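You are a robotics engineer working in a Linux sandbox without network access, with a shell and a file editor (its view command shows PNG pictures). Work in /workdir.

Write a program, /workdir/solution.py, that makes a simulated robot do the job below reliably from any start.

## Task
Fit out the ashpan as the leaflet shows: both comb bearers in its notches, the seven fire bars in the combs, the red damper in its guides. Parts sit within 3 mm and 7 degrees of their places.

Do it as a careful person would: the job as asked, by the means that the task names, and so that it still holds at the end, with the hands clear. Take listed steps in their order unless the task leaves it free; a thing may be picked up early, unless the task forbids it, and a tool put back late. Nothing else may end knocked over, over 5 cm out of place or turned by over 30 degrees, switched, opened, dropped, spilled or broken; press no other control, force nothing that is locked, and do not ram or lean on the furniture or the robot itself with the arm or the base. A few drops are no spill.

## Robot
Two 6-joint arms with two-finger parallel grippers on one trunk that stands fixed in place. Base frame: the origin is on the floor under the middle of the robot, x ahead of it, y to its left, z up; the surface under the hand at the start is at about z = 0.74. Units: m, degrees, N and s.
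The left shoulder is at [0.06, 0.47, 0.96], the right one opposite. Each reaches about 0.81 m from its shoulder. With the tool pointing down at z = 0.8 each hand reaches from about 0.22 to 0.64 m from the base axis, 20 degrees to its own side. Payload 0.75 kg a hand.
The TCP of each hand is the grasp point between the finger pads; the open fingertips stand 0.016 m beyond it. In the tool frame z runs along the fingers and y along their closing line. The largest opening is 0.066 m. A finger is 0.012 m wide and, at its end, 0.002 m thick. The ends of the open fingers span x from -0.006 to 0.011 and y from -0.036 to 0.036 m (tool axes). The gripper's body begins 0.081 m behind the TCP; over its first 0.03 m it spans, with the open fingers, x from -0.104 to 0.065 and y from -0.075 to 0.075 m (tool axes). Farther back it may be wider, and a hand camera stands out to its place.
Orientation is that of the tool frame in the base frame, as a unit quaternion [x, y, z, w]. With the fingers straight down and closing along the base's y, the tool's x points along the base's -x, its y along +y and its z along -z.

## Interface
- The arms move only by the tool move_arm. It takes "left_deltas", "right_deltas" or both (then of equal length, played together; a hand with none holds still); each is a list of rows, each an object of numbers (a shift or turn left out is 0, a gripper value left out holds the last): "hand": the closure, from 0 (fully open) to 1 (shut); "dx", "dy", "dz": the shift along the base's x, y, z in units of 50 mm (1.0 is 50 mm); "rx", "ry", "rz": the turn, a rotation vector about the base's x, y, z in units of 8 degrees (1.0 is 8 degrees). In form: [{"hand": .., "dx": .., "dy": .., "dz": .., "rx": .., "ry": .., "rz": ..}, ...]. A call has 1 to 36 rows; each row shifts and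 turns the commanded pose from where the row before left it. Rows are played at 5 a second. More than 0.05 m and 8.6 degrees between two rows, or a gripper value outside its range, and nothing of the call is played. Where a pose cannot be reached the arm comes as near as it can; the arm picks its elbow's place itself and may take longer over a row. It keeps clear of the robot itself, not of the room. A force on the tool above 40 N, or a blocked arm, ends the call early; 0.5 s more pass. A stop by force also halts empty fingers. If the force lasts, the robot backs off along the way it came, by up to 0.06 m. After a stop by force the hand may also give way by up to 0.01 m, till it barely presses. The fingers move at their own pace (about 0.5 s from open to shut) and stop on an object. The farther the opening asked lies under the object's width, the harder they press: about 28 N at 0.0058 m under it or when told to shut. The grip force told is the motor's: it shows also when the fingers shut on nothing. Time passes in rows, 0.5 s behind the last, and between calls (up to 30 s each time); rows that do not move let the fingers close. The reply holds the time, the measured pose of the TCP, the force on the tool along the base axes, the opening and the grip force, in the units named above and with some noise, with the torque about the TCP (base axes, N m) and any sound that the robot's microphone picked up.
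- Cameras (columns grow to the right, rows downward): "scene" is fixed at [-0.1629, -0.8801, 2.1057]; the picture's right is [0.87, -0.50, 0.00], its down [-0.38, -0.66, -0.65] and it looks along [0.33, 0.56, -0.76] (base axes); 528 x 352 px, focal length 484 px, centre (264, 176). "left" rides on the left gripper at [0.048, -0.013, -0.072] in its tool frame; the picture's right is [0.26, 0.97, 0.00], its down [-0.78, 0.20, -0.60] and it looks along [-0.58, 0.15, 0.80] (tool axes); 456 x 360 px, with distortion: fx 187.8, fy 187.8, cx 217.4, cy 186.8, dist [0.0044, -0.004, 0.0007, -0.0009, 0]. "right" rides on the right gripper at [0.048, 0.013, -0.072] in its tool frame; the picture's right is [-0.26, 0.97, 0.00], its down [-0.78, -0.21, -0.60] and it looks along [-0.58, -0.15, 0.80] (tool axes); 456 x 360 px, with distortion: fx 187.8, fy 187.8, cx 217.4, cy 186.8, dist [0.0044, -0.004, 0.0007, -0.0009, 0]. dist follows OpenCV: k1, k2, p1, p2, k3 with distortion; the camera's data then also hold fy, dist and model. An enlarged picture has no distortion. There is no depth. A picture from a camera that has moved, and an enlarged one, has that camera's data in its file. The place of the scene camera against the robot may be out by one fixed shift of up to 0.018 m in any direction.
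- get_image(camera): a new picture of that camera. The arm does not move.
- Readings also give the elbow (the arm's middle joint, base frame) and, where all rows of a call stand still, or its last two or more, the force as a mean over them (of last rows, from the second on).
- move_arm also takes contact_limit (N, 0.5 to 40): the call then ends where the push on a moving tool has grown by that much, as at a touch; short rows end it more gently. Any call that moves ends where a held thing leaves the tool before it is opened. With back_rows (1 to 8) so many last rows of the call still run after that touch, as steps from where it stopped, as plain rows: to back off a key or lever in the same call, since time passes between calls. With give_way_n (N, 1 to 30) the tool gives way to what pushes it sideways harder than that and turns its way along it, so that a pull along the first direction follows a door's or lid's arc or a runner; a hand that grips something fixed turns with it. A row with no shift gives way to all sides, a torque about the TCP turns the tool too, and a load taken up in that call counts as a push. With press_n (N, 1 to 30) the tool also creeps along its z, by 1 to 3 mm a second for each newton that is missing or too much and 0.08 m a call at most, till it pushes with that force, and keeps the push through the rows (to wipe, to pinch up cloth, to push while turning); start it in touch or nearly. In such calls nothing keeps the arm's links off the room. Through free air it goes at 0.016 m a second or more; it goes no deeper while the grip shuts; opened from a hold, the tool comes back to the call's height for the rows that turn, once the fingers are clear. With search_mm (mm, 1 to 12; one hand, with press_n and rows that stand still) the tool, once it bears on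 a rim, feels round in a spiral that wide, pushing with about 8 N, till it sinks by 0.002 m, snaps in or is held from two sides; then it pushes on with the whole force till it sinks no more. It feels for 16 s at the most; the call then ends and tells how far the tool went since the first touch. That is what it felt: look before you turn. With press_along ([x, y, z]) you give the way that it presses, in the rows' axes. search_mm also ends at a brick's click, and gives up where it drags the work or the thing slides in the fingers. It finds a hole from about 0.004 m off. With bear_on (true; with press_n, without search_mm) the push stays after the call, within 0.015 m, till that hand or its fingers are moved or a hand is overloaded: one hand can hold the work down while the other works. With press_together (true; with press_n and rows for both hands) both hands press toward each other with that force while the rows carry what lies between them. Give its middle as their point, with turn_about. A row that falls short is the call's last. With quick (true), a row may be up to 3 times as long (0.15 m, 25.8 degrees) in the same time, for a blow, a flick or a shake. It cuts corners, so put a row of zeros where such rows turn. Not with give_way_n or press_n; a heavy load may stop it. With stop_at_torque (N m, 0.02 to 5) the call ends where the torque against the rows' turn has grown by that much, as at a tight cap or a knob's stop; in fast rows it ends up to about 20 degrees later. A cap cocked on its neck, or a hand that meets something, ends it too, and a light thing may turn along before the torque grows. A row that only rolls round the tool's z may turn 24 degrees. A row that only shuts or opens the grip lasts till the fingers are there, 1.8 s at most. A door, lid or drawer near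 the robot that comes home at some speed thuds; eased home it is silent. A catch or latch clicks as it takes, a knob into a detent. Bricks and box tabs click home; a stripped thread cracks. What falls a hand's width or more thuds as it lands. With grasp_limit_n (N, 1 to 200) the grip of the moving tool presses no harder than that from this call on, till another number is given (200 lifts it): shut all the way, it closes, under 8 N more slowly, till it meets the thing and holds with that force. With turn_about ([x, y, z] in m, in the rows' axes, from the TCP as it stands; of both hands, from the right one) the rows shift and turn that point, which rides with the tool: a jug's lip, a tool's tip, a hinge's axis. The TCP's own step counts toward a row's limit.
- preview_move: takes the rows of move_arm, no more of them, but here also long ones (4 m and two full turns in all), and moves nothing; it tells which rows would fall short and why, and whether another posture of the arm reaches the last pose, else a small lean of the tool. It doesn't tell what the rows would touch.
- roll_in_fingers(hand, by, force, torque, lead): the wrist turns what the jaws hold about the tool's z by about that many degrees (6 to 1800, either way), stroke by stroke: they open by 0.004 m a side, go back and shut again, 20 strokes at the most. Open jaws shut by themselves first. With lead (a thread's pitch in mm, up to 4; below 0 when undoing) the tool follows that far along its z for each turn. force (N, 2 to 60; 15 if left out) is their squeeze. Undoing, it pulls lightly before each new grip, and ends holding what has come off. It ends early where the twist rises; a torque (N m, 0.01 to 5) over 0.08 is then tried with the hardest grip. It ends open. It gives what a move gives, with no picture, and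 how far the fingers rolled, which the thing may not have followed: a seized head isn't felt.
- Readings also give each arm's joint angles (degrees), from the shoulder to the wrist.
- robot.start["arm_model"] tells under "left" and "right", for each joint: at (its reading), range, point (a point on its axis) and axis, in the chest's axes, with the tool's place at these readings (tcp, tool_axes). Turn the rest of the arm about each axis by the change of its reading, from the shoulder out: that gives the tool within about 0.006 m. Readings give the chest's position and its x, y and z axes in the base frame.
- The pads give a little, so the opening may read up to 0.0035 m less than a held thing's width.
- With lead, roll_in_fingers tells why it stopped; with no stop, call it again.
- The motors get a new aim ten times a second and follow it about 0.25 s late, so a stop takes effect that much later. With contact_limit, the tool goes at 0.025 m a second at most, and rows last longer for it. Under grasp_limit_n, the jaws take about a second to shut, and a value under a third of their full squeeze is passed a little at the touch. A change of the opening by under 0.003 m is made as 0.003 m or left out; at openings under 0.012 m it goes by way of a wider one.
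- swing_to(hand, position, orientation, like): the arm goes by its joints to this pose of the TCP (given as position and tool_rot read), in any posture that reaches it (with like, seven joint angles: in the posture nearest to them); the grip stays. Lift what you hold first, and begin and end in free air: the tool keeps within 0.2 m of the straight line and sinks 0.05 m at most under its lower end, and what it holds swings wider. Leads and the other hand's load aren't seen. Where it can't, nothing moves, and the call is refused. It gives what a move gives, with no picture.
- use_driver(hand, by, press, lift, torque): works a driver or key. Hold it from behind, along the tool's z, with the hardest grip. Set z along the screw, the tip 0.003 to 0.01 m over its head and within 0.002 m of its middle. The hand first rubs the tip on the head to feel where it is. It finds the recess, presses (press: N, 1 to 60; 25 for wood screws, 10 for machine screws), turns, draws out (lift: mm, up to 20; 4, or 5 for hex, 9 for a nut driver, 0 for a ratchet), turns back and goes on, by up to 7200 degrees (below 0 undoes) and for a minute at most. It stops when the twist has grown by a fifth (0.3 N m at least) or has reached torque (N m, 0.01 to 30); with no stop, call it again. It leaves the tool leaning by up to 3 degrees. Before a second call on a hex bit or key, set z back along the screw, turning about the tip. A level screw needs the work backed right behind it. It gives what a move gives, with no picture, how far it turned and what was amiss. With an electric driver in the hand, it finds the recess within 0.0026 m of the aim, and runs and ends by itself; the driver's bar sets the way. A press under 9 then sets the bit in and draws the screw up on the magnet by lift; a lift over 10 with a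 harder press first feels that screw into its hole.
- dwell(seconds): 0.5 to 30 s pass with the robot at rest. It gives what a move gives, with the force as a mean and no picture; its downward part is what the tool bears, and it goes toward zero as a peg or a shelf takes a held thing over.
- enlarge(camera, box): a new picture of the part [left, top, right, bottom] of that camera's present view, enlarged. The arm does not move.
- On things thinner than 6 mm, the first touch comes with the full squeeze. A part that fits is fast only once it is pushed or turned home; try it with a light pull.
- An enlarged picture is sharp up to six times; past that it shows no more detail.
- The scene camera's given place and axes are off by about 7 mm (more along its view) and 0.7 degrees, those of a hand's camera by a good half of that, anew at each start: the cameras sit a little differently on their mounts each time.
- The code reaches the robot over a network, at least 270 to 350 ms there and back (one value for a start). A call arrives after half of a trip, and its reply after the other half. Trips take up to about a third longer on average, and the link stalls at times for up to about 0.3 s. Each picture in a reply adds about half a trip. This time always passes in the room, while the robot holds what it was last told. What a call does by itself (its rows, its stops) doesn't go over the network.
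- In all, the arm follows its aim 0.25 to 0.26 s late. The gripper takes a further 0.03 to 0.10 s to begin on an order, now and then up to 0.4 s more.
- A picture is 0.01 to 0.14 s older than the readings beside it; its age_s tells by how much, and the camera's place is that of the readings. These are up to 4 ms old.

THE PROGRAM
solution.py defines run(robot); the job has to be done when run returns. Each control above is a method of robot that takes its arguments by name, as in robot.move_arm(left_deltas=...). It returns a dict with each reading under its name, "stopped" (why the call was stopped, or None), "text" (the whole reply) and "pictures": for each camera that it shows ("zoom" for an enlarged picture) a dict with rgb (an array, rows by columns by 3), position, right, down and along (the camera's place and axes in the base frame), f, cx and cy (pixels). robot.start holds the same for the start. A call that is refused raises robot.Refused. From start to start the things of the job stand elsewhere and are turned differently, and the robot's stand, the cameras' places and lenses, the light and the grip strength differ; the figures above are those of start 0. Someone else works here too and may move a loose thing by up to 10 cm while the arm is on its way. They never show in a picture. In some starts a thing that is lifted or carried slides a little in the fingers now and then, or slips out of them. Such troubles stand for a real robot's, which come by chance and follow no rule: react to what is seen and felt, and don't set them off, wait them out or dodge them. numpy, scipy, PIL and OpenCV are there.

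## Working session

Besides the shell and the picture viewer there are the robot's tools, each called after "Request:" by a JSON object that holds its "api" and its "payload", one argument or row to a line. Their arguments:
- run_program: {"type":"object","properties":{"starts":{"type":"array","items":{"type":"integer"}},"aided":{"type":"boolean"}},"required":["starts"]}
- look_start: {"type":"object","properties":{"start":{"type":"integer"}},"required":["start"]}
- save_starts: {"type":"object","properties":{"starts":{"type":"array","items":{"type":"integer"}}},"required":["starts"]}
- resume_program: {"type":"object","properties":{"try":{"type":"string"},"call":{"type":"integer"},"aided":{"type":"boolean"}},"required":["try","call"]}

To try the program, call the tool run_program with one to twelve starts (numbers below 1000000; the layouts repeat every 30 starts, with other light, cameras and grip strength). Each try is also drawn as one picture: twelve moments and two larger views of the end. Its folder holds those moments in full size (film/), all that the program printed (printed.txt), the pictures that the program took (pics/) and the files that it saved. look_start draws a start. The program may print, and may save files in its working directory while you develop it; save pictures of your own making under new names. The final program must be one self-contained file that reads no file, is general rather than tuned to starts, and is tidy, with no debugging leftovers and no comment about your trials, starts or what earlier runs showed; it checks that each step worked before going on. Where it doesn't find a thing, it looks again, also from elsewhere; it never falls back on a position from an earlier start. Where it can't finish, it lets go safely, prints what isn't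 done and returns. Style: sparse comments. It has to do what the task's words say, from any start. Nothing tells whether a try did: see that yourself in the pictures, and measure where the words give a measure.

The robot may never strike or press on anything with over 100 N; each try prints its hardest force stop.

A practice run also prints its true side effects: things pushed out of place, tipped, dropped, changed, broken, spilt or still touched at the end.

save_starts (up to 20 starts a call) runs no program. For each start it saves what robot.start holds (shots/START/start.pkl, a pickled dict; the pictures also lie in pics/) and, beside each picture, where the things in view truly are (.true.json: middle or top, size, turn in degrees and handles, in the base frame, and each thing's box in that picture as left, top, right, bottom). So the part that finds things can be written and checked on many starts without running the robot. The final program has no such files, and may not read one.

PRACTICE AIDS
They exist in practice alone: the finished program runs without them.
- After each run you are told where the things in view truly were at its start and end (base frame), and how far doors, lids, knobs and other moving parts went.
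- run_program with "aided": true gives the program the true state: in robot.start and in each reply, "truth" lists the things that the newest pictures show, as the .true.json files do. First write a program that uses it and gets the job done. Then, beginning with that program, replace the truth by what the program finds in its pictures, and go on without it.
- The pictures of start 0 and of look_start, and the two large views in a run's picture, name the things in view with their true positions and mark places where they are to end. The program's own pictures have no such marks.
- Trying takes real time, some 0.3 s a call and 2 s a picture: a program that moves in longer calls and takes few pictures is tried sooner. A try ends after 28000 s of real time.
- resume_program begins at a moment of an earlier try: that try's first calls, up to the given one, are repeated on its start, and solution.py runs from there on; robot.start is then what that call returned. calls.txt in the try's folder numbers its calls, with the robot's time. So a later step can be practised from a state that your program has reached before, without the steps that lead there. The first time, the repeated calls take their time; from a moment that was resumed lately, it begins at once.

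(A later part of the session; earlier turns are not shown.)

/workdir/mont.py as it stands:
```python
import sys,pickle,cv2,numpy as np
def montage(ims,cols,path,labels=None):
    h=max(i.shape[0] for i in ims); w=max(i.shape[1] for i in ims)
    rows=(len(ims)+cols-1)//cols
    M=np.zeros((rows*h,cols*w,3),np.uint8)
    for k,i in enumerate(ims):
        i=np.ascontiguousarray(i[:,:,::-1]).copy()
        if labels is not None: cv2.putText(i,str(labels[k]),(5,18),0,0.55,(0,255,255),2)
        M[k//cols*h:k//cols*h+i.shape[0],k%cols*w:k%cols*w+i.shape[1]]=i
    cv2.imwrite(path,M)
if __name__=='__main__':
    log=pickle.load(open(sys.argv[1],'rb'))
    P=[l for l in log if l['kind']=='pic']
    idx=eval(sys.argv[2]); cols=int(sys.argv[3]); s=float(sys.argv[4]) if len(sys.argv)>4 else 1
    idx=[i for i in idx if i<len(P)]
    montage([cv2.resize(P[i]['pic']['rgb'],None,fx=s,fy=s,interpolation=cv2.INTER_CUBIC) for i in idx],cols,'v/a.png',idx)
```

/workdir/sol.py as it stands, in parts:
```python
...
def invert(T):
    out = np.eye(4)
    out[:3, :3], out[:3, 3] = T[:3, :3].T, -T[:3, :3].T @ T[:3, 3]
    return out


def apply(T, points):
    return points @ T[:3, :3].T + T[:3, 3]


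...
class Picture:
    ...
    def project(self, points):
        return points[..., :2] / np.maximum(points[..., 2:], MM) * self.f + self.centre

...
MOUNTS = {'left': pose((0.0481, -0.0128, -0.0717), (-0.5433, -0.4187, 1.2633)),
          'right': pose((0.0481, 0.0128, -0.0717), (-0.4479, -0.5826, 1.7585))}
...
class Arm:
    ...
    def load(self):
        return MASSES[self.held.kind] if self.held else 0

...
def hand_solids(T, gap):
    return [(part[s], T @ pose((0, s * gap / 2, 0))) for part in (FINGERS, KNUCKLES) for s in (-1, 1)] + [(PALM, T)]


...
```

```bash
cd /workdir; cut -c1-190 runs/015_start0/printed.txt | head -120
```

```text
  #5 look r pan0:0.63 rac1:0.37 rac2:0.55 bea3:0.70 bea4:0.55 bar5:0.94 bar6:0.94 bar7:0.86 bar9:0.85 bar10:0.90 bar11:0.89 dam12:0.62
  #7 look r pan0:0.70 rac1:0.38 bea3:0.70 bea4:0.54 bar10:0.84 bar11:0.87 dam12:0.74
  #10 look l pan0:0.57 rac1:0.55 rac2:0.39 bea3:0.67 bea4:0.55 bar5:0.15 bar6:0.32 bar7:0.83 bar9:0.87 bar10:0.97 bar11:0.97
  #12 look l pan0:0.75 rac2:0.47 bar5:0.86 bar6:0.75 bar7:0.82 bar8:0.82 bar9:0.80
  #14 look l pan0:0.70 rac1:0.46 rac2:0.55 bea3:0.49 bea4:0.52 bar9:0.86 bar10:0.85 bar11:0.87 dam12:0.67
PLAN comb bearer 1 bea3 right r0 o-0 l15 0.02 None
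  #16 gap r 30.0 -> 30.0 0.0 t 35.6
  #18 look r pan0:0.82 rac1:0.63 bea3:0.59 bea4:0.74 bar10:0.72 bar11:0.92 dam12:0.81
  #19 gap r 20.0 -> 20.0 0.1 t 40.2
  #20 reach r z 66.3 miss [-0.93  0.6  -0.12] F [0.8 0.9 1. ] gap 20.0
  #21 reach r z 46.3 miss [-0.68 -0.49 -0.33] F [-0.6 -0.4  1.2] gap 20.0
  #22 gap r 0.0 -> 7.8 27.9 t 45.0
  #23 reach r z 105.8 miss [-1.61 -0.78 -5.09] F [ 0.1  0.1 -3.8] gap 7.8
  #24 look r pan0:0.93 rac1:0.58 bea3:0.77 bea4:0.72 bar10:0.75 bar11:0.96 dam12:0.84
      held off [ 0.1  -0.21 -0.95 -0.73  0.2  -0.3 ] doubt [0.2  0.19 0.36 0.28 0.4  0.17]
  #26 look r pan0:0.74 rac1:0.37 bea3:0.78 bar10:0.90 bar11:1.00
      held off [-0.05 -0.11  0.83 -0.26 -0.07 -0.14] doubt [0.2  0.17 0.32 0.26 0.35 0.15]
  #27 reach r z 67.5 miss [-0.91 -0.39 -0.24] F [ 1.   0.9 -1. ] gap 7.8
  #28 look r pan0:0.74 rac1:0.57 bea3:0.76
      held off [-0.03 -0.11  0.74 -0.26 -0.09 -0.12] doubt [0.16 0.15 0.26 0.21 0.26 0.13]
  #29 reach r z 55.9 miss [ 0.34 -0.02 -0.55] F [ 0.3 -0.4  1. ] gap 7.8
  #30 gap r 13.8 -> 13.8 0.0 t 57.2
  #31 reach r z 115.2 miss [0.24 0.12 1.14] F [-0.6  0.4 -1.7] gap 13.8
  #32 gap r 40.0 -> 39.8 0.0 t 60.4
  #33 look r pan0:0.75 rac1:0.54 bea3:0.72 bea4:0.60 bar10:0.71 bar11:0.78
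  SEATED comb bearer 1 [-0.44  0.92  1.12 -2.02 -0.15 -0.  ] doubt [0.23 0.22 0.29 0.65 0.26 0.13]
PLAN comb bearer 2 bea4 right r0 o-0 l28 0.013000000000000001 None
  #34 gap r 30.0 -> 29.8 0.1 t 62.0
  #36 look r pan0:0.83 rac1:0.54 bea4:0.63 bar10:0.81 bar11:0.83 dam12:0.73
  #37 gap r 13.0 -> 12.8 0.0 t 67.8
  #38 reach r z 64.5 miss [-0.11 -0.27  0.27] F [1.2 0.2 1. ] gap 12.8
  #39 reach r z 44.5 miss [0.36 0.02 1.13] F [-2.9 -1.5  1.2] gap 12.8
  #40 gap r 0.0 -> 7.8 27.8 t 72.6
  #41 reach r z 105.4 miss [-0.09 -0.82 -0.8 ] F [ 0.2  0.3 -3.2] gap 7.8
  #42 look r pan0:0.98 rac1:0.53 bea4:0.79 bar10:0.65 bar11:0.83 dam12:0.76
      held off [0.97 0.03 1.22 0.31 0.23 0.29] doubt [0.18 0.17 0.32 0.31 0.26 0.15]
  #44 look r pan0:0.79 rac2:0.65 bea3:0.71 bea4:0.72 bar9:0.87
      held off [0.94 0.14 1.22 0.57 0.16 0.43] doubt [0.19 0.15 0.33 0.29 0.26 0.14]
  #45 reach r z 65.6 miss [ 0.84 -0.12  0.47] F [ 2.1  1.7 -1. ] gap 7.8
  #46 look r pan0:0.87 bea3:0.66 bea4:0.76 bar9:0.83
      held off [0.93 0.14 1.19 0.53 0.19 0.41] doubt [0.14 0.13 0.28 0.23 0.21 0.11]
  #47 reach r z 54.1 miss [ 0.15  0.03 -0.42] F [ 0.8  0.1 -0.3] gap 7.8
  #48 gap r 13.8 -> 13.8 0.0 t 84.9
  #49 reach r z 113.9 miss [0.98 0.23 1.02] F [-0.3 -0.3 -2.1] gap 13.8
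  #50 gap r 40.0 -> 39.8 0.0 t 87.9
  #51 look r pan0:0.79 rac1:0.70 rac2:0.67 bea3:0.68 bea4:0.71 bar9:0.88 bar10:0.87 bar11:0.87
  SEATED comb bearer 2 [ 0.32  0.45  0.44 -1.92  0.32 -0.02] doubt [0.22 0.21 0.28 0.67 0.24 0.13]
PLAN fire bar 1 bar9 left r0 o0 l15 0.024 None
  #53 gap l 30.0 -> 30.0 0.1 t 94.2
  #55 look l pan0:0.80 rac2:0.63 bea3:0.75 bea4:0.82 bar5:0.92 bar6:0.91 bar7:0.98 bar9:0.93
  #56 gap l 24.0 -> 24.0 0.0 t 101.7
  #57 reach l z 63.7 miss [ 0.01  0.7  -0.28] F [0.9 0.  1.7] gap 24.0
  #58 reach l z 43.7 miss [-0.63 -0.87  0.69] F [-0.1 -1.1  1.4] gap 24.0
  #59 gap l 0.0 -> 11.3 27.5 t 106.5
  #60 reach l z 104.2 miss [-1.98  2.18 -5.96] F [-0.4 -0.8 -4.4] gap 11.2
  #61 look l pan0:0.80 rac2:0.66 bea4:0.82 bar5:0.68 bar6:0.92 bar7:0.95 bar9:0.82
      held off [-0.99  0.04  1.    0.25 -2.79 -0.12] doubt [1.91 0.2  0.8  2.02 0.97 0.24]
  #63 look l pan0:0.87 rac1:0.71 rac2:0.58 bea4:0.78 bar6:0.59 bar7:0.85 bar9:0.79 bar10:0.74 bar11:0.49
      held off [-0.55 -0.    0.66  0.24 -5.38 -0.09] doubt [2.13 0.18 0.85 2.05 1.02 0.23]
  #64 reach l z 78.6 miss [-0.84  1.04 -0.17] F [ 0.8  0.  -1.9] gap 11.2
  #65 look l pan0:0.84 rac1:0.14 rac2:0.57 bea3:0.60 bea4:0.83 bar7:0.64 bar9:0.73 bar10:0.46
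      held off [ 1.09 -0.01  1.32  0.07 -6.5  -0.08] doubt [1.94 0.16 0.76 2.04 0.89 0.2 ]
  #66 reach l z 67.9 miss [-0.42 -0.44  0.62] F [ 1.5 -0.6 -1.7] gap 11.2
  #67 gap l 17.2 -> 17.2 0.0 t 116.6
  #68 reach l z 128.5 miss [ 0.51 -0.2   2.1 ] F [ 0.9  0.2 -2.4] gap 17.2
  #69 gap l 40.0 -> 40.1 0.0 t 119.6
  #70 look l pan0:0.83 rac1:0.67 rac2:0.62 bea3:0.69 bea4:0.75 bar6:0.96 bar7:0.99 bar9:0.84 bar10:0.85 bar11:0.93
  SEATED fire bar 1 [ 0.38  0.04  1.25  0.04  3.07 -0.04] doubt [1.19 0.2  0.33 2.43 1.36 0.25]
PLAN fire bar 2 bar7 left r0 o-0 l15 0.024 None
  #71 gap l 30.0 -> 30.2 0.0 t 121.6
  #73 look l pan0:0.93 rac2:0.65 bar5:0.92 bar6:0.90 bar7:0.92 bar8:0.91 bar9:1.00
  #74 gap l 24.0 -> 24.2 0.0 t 129.9
  #75 reach l z 64.0 miss [ 0.39 -0.09  1.46] F [0.5 0.3 1.4] gap 24.2
  #76 reach l z 44.0 miss [ 0.14  0.03 -0.14] F [ 0.9 -0.8  0.7] gap 24.2
  #77 gap l 0.0 -> 11.3 27.9 t 134.7
  #78 reach l z 103.8 miss [-0.77  0.24 -2.78] F [ 0.2  0.2 -5.1] gap 11.2
  #79 look l pan0:0.69 rac2:0.59 bar5:0.88 bar6:0.89 bar7:0.91 bar8:0.90 bar9:0.74
      held off [-1.    0.06  1.57  0.63 -3.29  0.16] doubt [1.86 0.2  0.82 1.99 0.93 0.23]
  #81 look l pan0:0.88 rac1:0.70 rac2:0.58 bea4:0.77 bar7:0.81 bar9:0.84 bar10:0.86 bar11:0.85
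      held off [-0.26  0.01  1.    0.63 -3.28  0.21] doubt [2.11 0.18 0.84 2.02 0.96 0.22]
  #82 reach l z 79.1 miss [-0.34  1.09 -1.08] F [ 0.3 -1.1 -1.9] gap 11.3
  #83 look l pan0:0.91 rac1:0.53 rac2:0.72 bea3:0.69 bea4:0.87 bar7:0.75 bar9:0.96 bar10:0.63
      held off [ 0.71 -0.04  1.07  0.43 -3.64  0.24] doubt [1.9  0.16 0.74 2.01 0.85 0.2 ]
  #84 reach l z 78.8 miss [-0.02 -0.37 -0.23] F [ 0.5  0.8 -2.7] gap 11.3
  #85 look l pan0:0.89 rac1:0.66 rac2:0.66 bea3:0.72 bea4:0.84 bar7:0.76 bar9:0.96 bar10:0.59
      held off [ 1.77 -0.09  1.19  0.39 -4.05  0.32] doubt [1.75 0.15 0.68 1.99 0.78 0.19]
  #86 reach l z 68.0 miss [0.74 0.16 1.13] F [ 1.4 -0.2  0.3] gap 11.3
  #87 gap l 17.3 -> 17.3 0.1 t 151.3
  #88 reach l z 127.7 miss [-0.11 -0.31  1.78] F [ 0.5 -0.1 -3.2] gap 17.3
  #89 gap l 40.0 -> 40.3 0.1 t 154.3
  #90 look l pan0:0.79 rac1:0.66 rac2:0.64 bea3:0.66 bea4:0.72 bar6:1.00 bar7:0.87 bar9:0.89 bar10:0.88 bar11:0.91
  SEATED fire bar 2 [ 0.36 -2.04 -0.96 -0.26  3.76 -0.03] doubt [1.64 0.31 1.58 2.97 1.34 0.26]
PLAN fire bar 3 bar5 left r0 o-0 l15 0.024 None
  #91 gap l 30.0 -> 30.2 0.0 t 156.3
  #93 look l rac2:0.64 bar5:0.91 bar6:0.95 bar8:0.96
  #94 gap l 24.0 -> 24.3 0.0 t 164.3
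  #95 reach l z 63.7 miss [ 0.4   0.49 -0.11] F [-0.2 -0.2  2.1] gap 24.3
  #96 reach l z 43.7 miss [ 0.22  0.42 -0.03] F [0.4 0.8 0.6] gap 24.3
  #97 gap l 0.0 -> 11.2 27.2 t 169.1
  #98 reach l z 103.2 miss [ 0.14  0.38 -0.7 ] F [ 0.5 -0.8 -5.3] gap 11.2
  #99 look l rac2:0.32 bar5:0.99 bar6:0.96 bar8:0.97
      held off [ 0.09 -0.   -0.4   0.18 -0.34 -0.02] doubt [1.87 0.19 0.76 2.   0.85 0.22]
  #101 look l pan0:0.82 rac1:0.71 rac2:0.46 bea4:0.75 bar5:0.83 bar7:0.96 bar9:0.82 bar10:0.91 bar11:0.86
      held off [ 1.43 -0.01 -3.53  0.04 -1.72 -0.12] doubt [2.68 0.17 0.83 2.05 1.05 0.24]
  #102 reach l z 74.6 miss [-0.45  1.23 -0.15] F [ 0.9 -0.3 -1. ] gap 10.4
  #103 look l pan0:0.92 rac1:0.78 rac2:0.70 bea4:0.87 bar5:0.79 bar7:0.96 bar9:0.98 bar10:0.64
      held off [ 2.57 -0.05 -3.43 -0.1  -2.02 -0.09] doubt [1.96 0.15 0.69 2.05 0.83 0.2 ]
  #104 reach l z 74.3 miss [-0.54  0.28  0.34] F [-1.7  3.1 -1.1] gap 10.4
  #105 look l pan0:0.93 rac1:0.79 rac2:0.66 bea4:0.87 bar5:0.78 bar7:0.95 bar9:0.99 bar10:0.66
      held off [ 3.57 -0.08 -3.26 -0.21 -2.31 -0.06] doubt [1.8  0.14 0.64 2.05 0.76 0.18]
  #106 reach l z 63.7 miss [0.18 0.49 0.55] F [0.4 0.1 0.6] gap 10.4
  #107 gap l 16.4 -> 16.6 0.4 t 186.0
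  #108 reach l z 124.6 miss [-0.87 -0.32  1.65] F [ 0.  -0.3 -1.9] gap 16.5
  #109 gap l 40.0 -> 39.5 0.0 t 189.0
  #110 look l pan0:0.75 rac1:0.68 rac2:0.61 bea3:0.74 bea4:0.74 bar5:0.88 bar7:0.90 bar9:0.72 bar10:0.92 bar11:0.90
  SEATED fire bar 3 [ 0.6  -2.4  -1.58 -0.16  2.66 -0.22] doubt [1.66 0.25 1.48 3.06 1.34 0.22]
PLAN fire bar 4 bar8 left r0 o0 l15 0.024 None
  #111 gap l 30.0 -> 29.5 0.1 t 191.0
  #113 look l rac2:0.60 bar6:0.80 bar8:0.79
  #114 gap l 24.0 -> 23.5 0.0 t 198.2
```

```bash
cd /workdir && cat > ov.py <<'EOF'
import sys,pickle,cv2,glob,numpy as np
from mont import montage
log,N=pickle.load(open(glob.glob(f'runs/{sys.argv[1]}/log.pkl')[0],'rb'))
L=[n for n in N if n[0]=='look']; want=eval(sys.argv[2])
L=[n for n in L if n[1] in want][:12]
montage([cv2.imdecode(np.frombuffer(n[2],np.uint8),1)[:,:,::-1] for n in L],3 if len(L)<=9 else 4,'v/a.png',[n[1] for n in L])
EOF
python ov.py 015_start0 "[55,61,63,65,70,99,101,103,110]"; sed -n 120,230p runs/015_start0/printed.txt | grep -v look | cut -c1-130 | grep -E "held|SEAT|PLAN|gap . 0.0"
```

```text
  #117 gap l 0.0 -> 11.0 28.1 t 203.0
      held off [ 0.4   0.21 -0.77  0.06 -0.51  0.12] doubt [1.91 0.19 0.77 2.02 0.95 0.24]
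      held off [ 1.12  0.07 -1.22 -0.04 -0.46 -0.04] doubt [2.2  0.17 0.81 2.07 0.97 0.22]
      held off [ 1.94  0.02 -1.11 -0.17 -0.82 -0.  ] doubt [2.01 0.15 0.71 2.07 0.85 0.2 ]
      held off [ 2.49  0.   -1.03 -0.25 -1.07  0.04] doubt [1.89 0.14 0.66 2.07 0.78 0.18]
      held off [ 3.01 -0.03 -0.98 -0.33 -1.28  0.06] doubt [1.79 0.13 0.63 2.07 0.73 0.17]
  SEATED fire bar 4 [-0.31 -1.76 -0.58 -0.61  2.62 -0.27] doubt [1.66 0.25 1.53 3.24 1.36 0.22]
PLAN fire bar 5 bar6 left r0 o-0 l15 0.024 None
  #140 gap l 0.0 -> 11.2 27.5 t 239.9
      held off [-0.09  0.24  3.2   0.78 -3.18  0.32] doubt [1.83 0.2  0.83 2.01 0.94 0.24]
      held off [ 0.22  0.08  0.11  0.55 -3.54  0.25] doubt [2.1  0.17 0.83 2.03 0.96 0.23]
      held off [ 1.17  0.02  0.26  0.41 -3.98  0.24] doubt [1.92 0.16 0.73 2.03 0.85 0.2 ]
  SEATED fire bar 5 [ 0.39  0.26  2.03 -0.18  6.57 -0.08] doubt [1.2  0.2  0.42 2.77 1.34 0.29]
PLAN fire bar 6 bar10 right r0 o0 l15 0.024 None
  #159 gap r 0.0 -> 11.3 28.0 t 278.1
      held off [-0.04 -0.11  0.41 -0.19 -1.47  0.18] doubt [2.24 0.24 1.07 2.02 1.46 0.32]
      held off [-0.71 -0.24  2.68 -0.43 -4.09 -0.01] doubt [3.   0.22 1.12 2.07 1.41 0.3 ]
      held off [-0.64 -0.24  2.49 -0.43 -3.46 -0.02] doubt [3.   0.19 0.96 2.06 1.19 0.26]
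  SEATED fire bar 6 [ 0.18  1.17  1.94 -0.84 -1.83 -0.1 ] doubt [1.16 0.2  0.47 2.7  1.44 0.23]
PLAN fire bar 7 bar11 right r0 o-0 l15 0.024 None
  #177 gap r 0.0 -> 11.2 28.0 t 305.8
      held off [-0.66 -0.17  0.16 -0.11 -5.35 -1.19] doubt [2.24 0.25 1.13 2.01 1.47 0.33]
      held off [-1.01 -0.14  1.08 -0.33 -7.48 -0.76] doubt [3.   0.22 1.12 2.06 1.4  0.3 ]
      held off [-0.86 -0.1   0.74 -0.37 -5.58 -0.56] doubt [3.   0.2  0.96 2.06 1.18 0.26]
  SEATED fire bar 7 [ 0.25  0.24  3.84 -0.72 -0.68 -0.15] doubt [1.18 0.2  0.4  2.67 1.45 0.22]
PLAN damper dam12 right r0 o-0 l15 0.015 None
  #195 gap r 0.0 -> 2.4 27.8 t 337.4
      held off [ 1.33 -0.27  0.48 -0.08 -0.23  0.3 ] doubt [1.03 0.27 1.56 0.23 1.11 0.23]
      held off [ 1.76 -0.61  3.05  0.07 -0.47  0.36] doubt [1.08 0.26 1.68 0.21 1.09 0.19]
      held off [ 2.04 -0.85  4.58 -0.16 -0.68  0.25] doubt [0.31 0.2  1.25 0.16 0.6  0.15]
  SEATED damper [-0.6   4.07  2.6   2.64  0.21  1.63] doubt [1.26 0.38 2.28 0.49 1.48 0.25]
```

View /workdir/v/a.png

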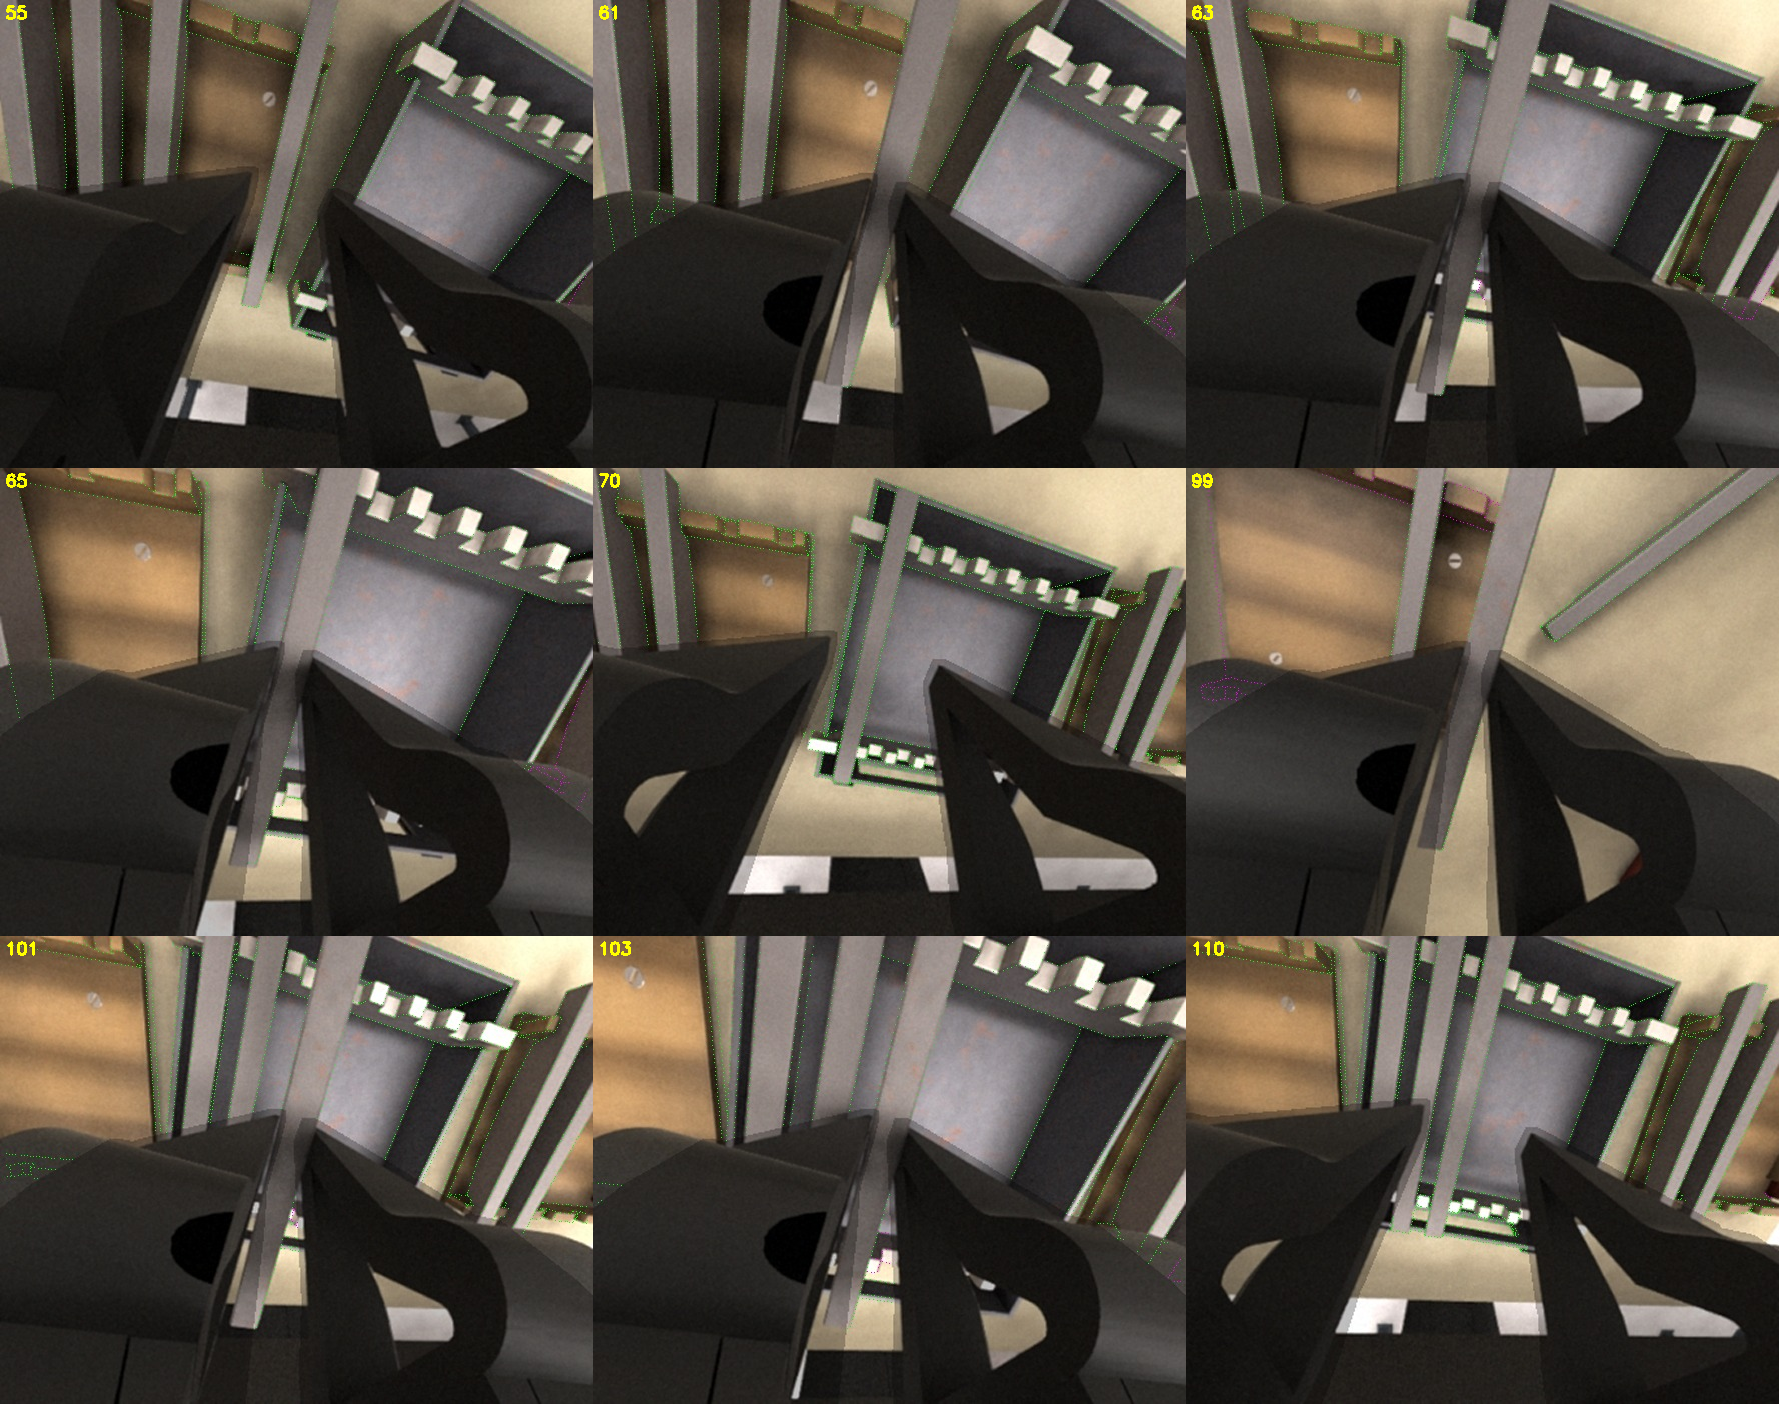

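```bash
cd /workdir && cat > hand_ov.py <<'EOF'
from sol import *
import pickle,sys
from mont import montage
def wire(im,pic,solids,s):
    for (shape,T),col in zip(solids,[(0,255,0)]*2+[(255,255,0)]*2+[(0,255,255)]*9):
        P=apply(T,shape.points); P=P[P[:,2]>.008]
        for u in pic.project(P)*s:
            if 0<=u[0]<im.shape[1] and 0<=u[1]<im.shape[0]: cv2.circle(im,(int(u[0]),int(u[1])),1,col,-1)
def bright(rgb,s): return cv2.resize((255*(rgb/255.)**.55).astype(np.uint8),None,fx=s,fy=s,interpolation=cv2.INTER_CUBIC)
ims=[]
log=pickle.load(open('runs/009_start4/log.pkl','rb'))
for l in [l for l in log if l['kind']=='pic' and l['tag']=='ext']:
    ims.append(bright(l['pic']['rgb'],1.1))
montage(ims,3,'v/b.png')
log,N=pickle.load(open('runs/015_start0/log.pkl','rb')); ims=[]
gap={'left':.066,'right':.066}
for i,(name,k,r) in enumerate(log):
    if name=='move_arm': gap={s:r[s+'_finger_gap'] for s in gap}
    if i in (12,55,99,70,7,197):
        side=k['camera']; d=dict(r['pictures'][side]); d['rgb']=cv2.imdecode(np.frombuffer(d['rgb'],np.uint8),1); pic=Picture(d)
        im=bright(pic.rgb,1.3); wire(im,pic,hand_solids(invert(MOUNTS[side]),gap[side])[:4],1.3); ims.append(im)
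montage(ims,3,'v/a.png')
EOF
python hand_ov.py
```

```text
(no output)
```

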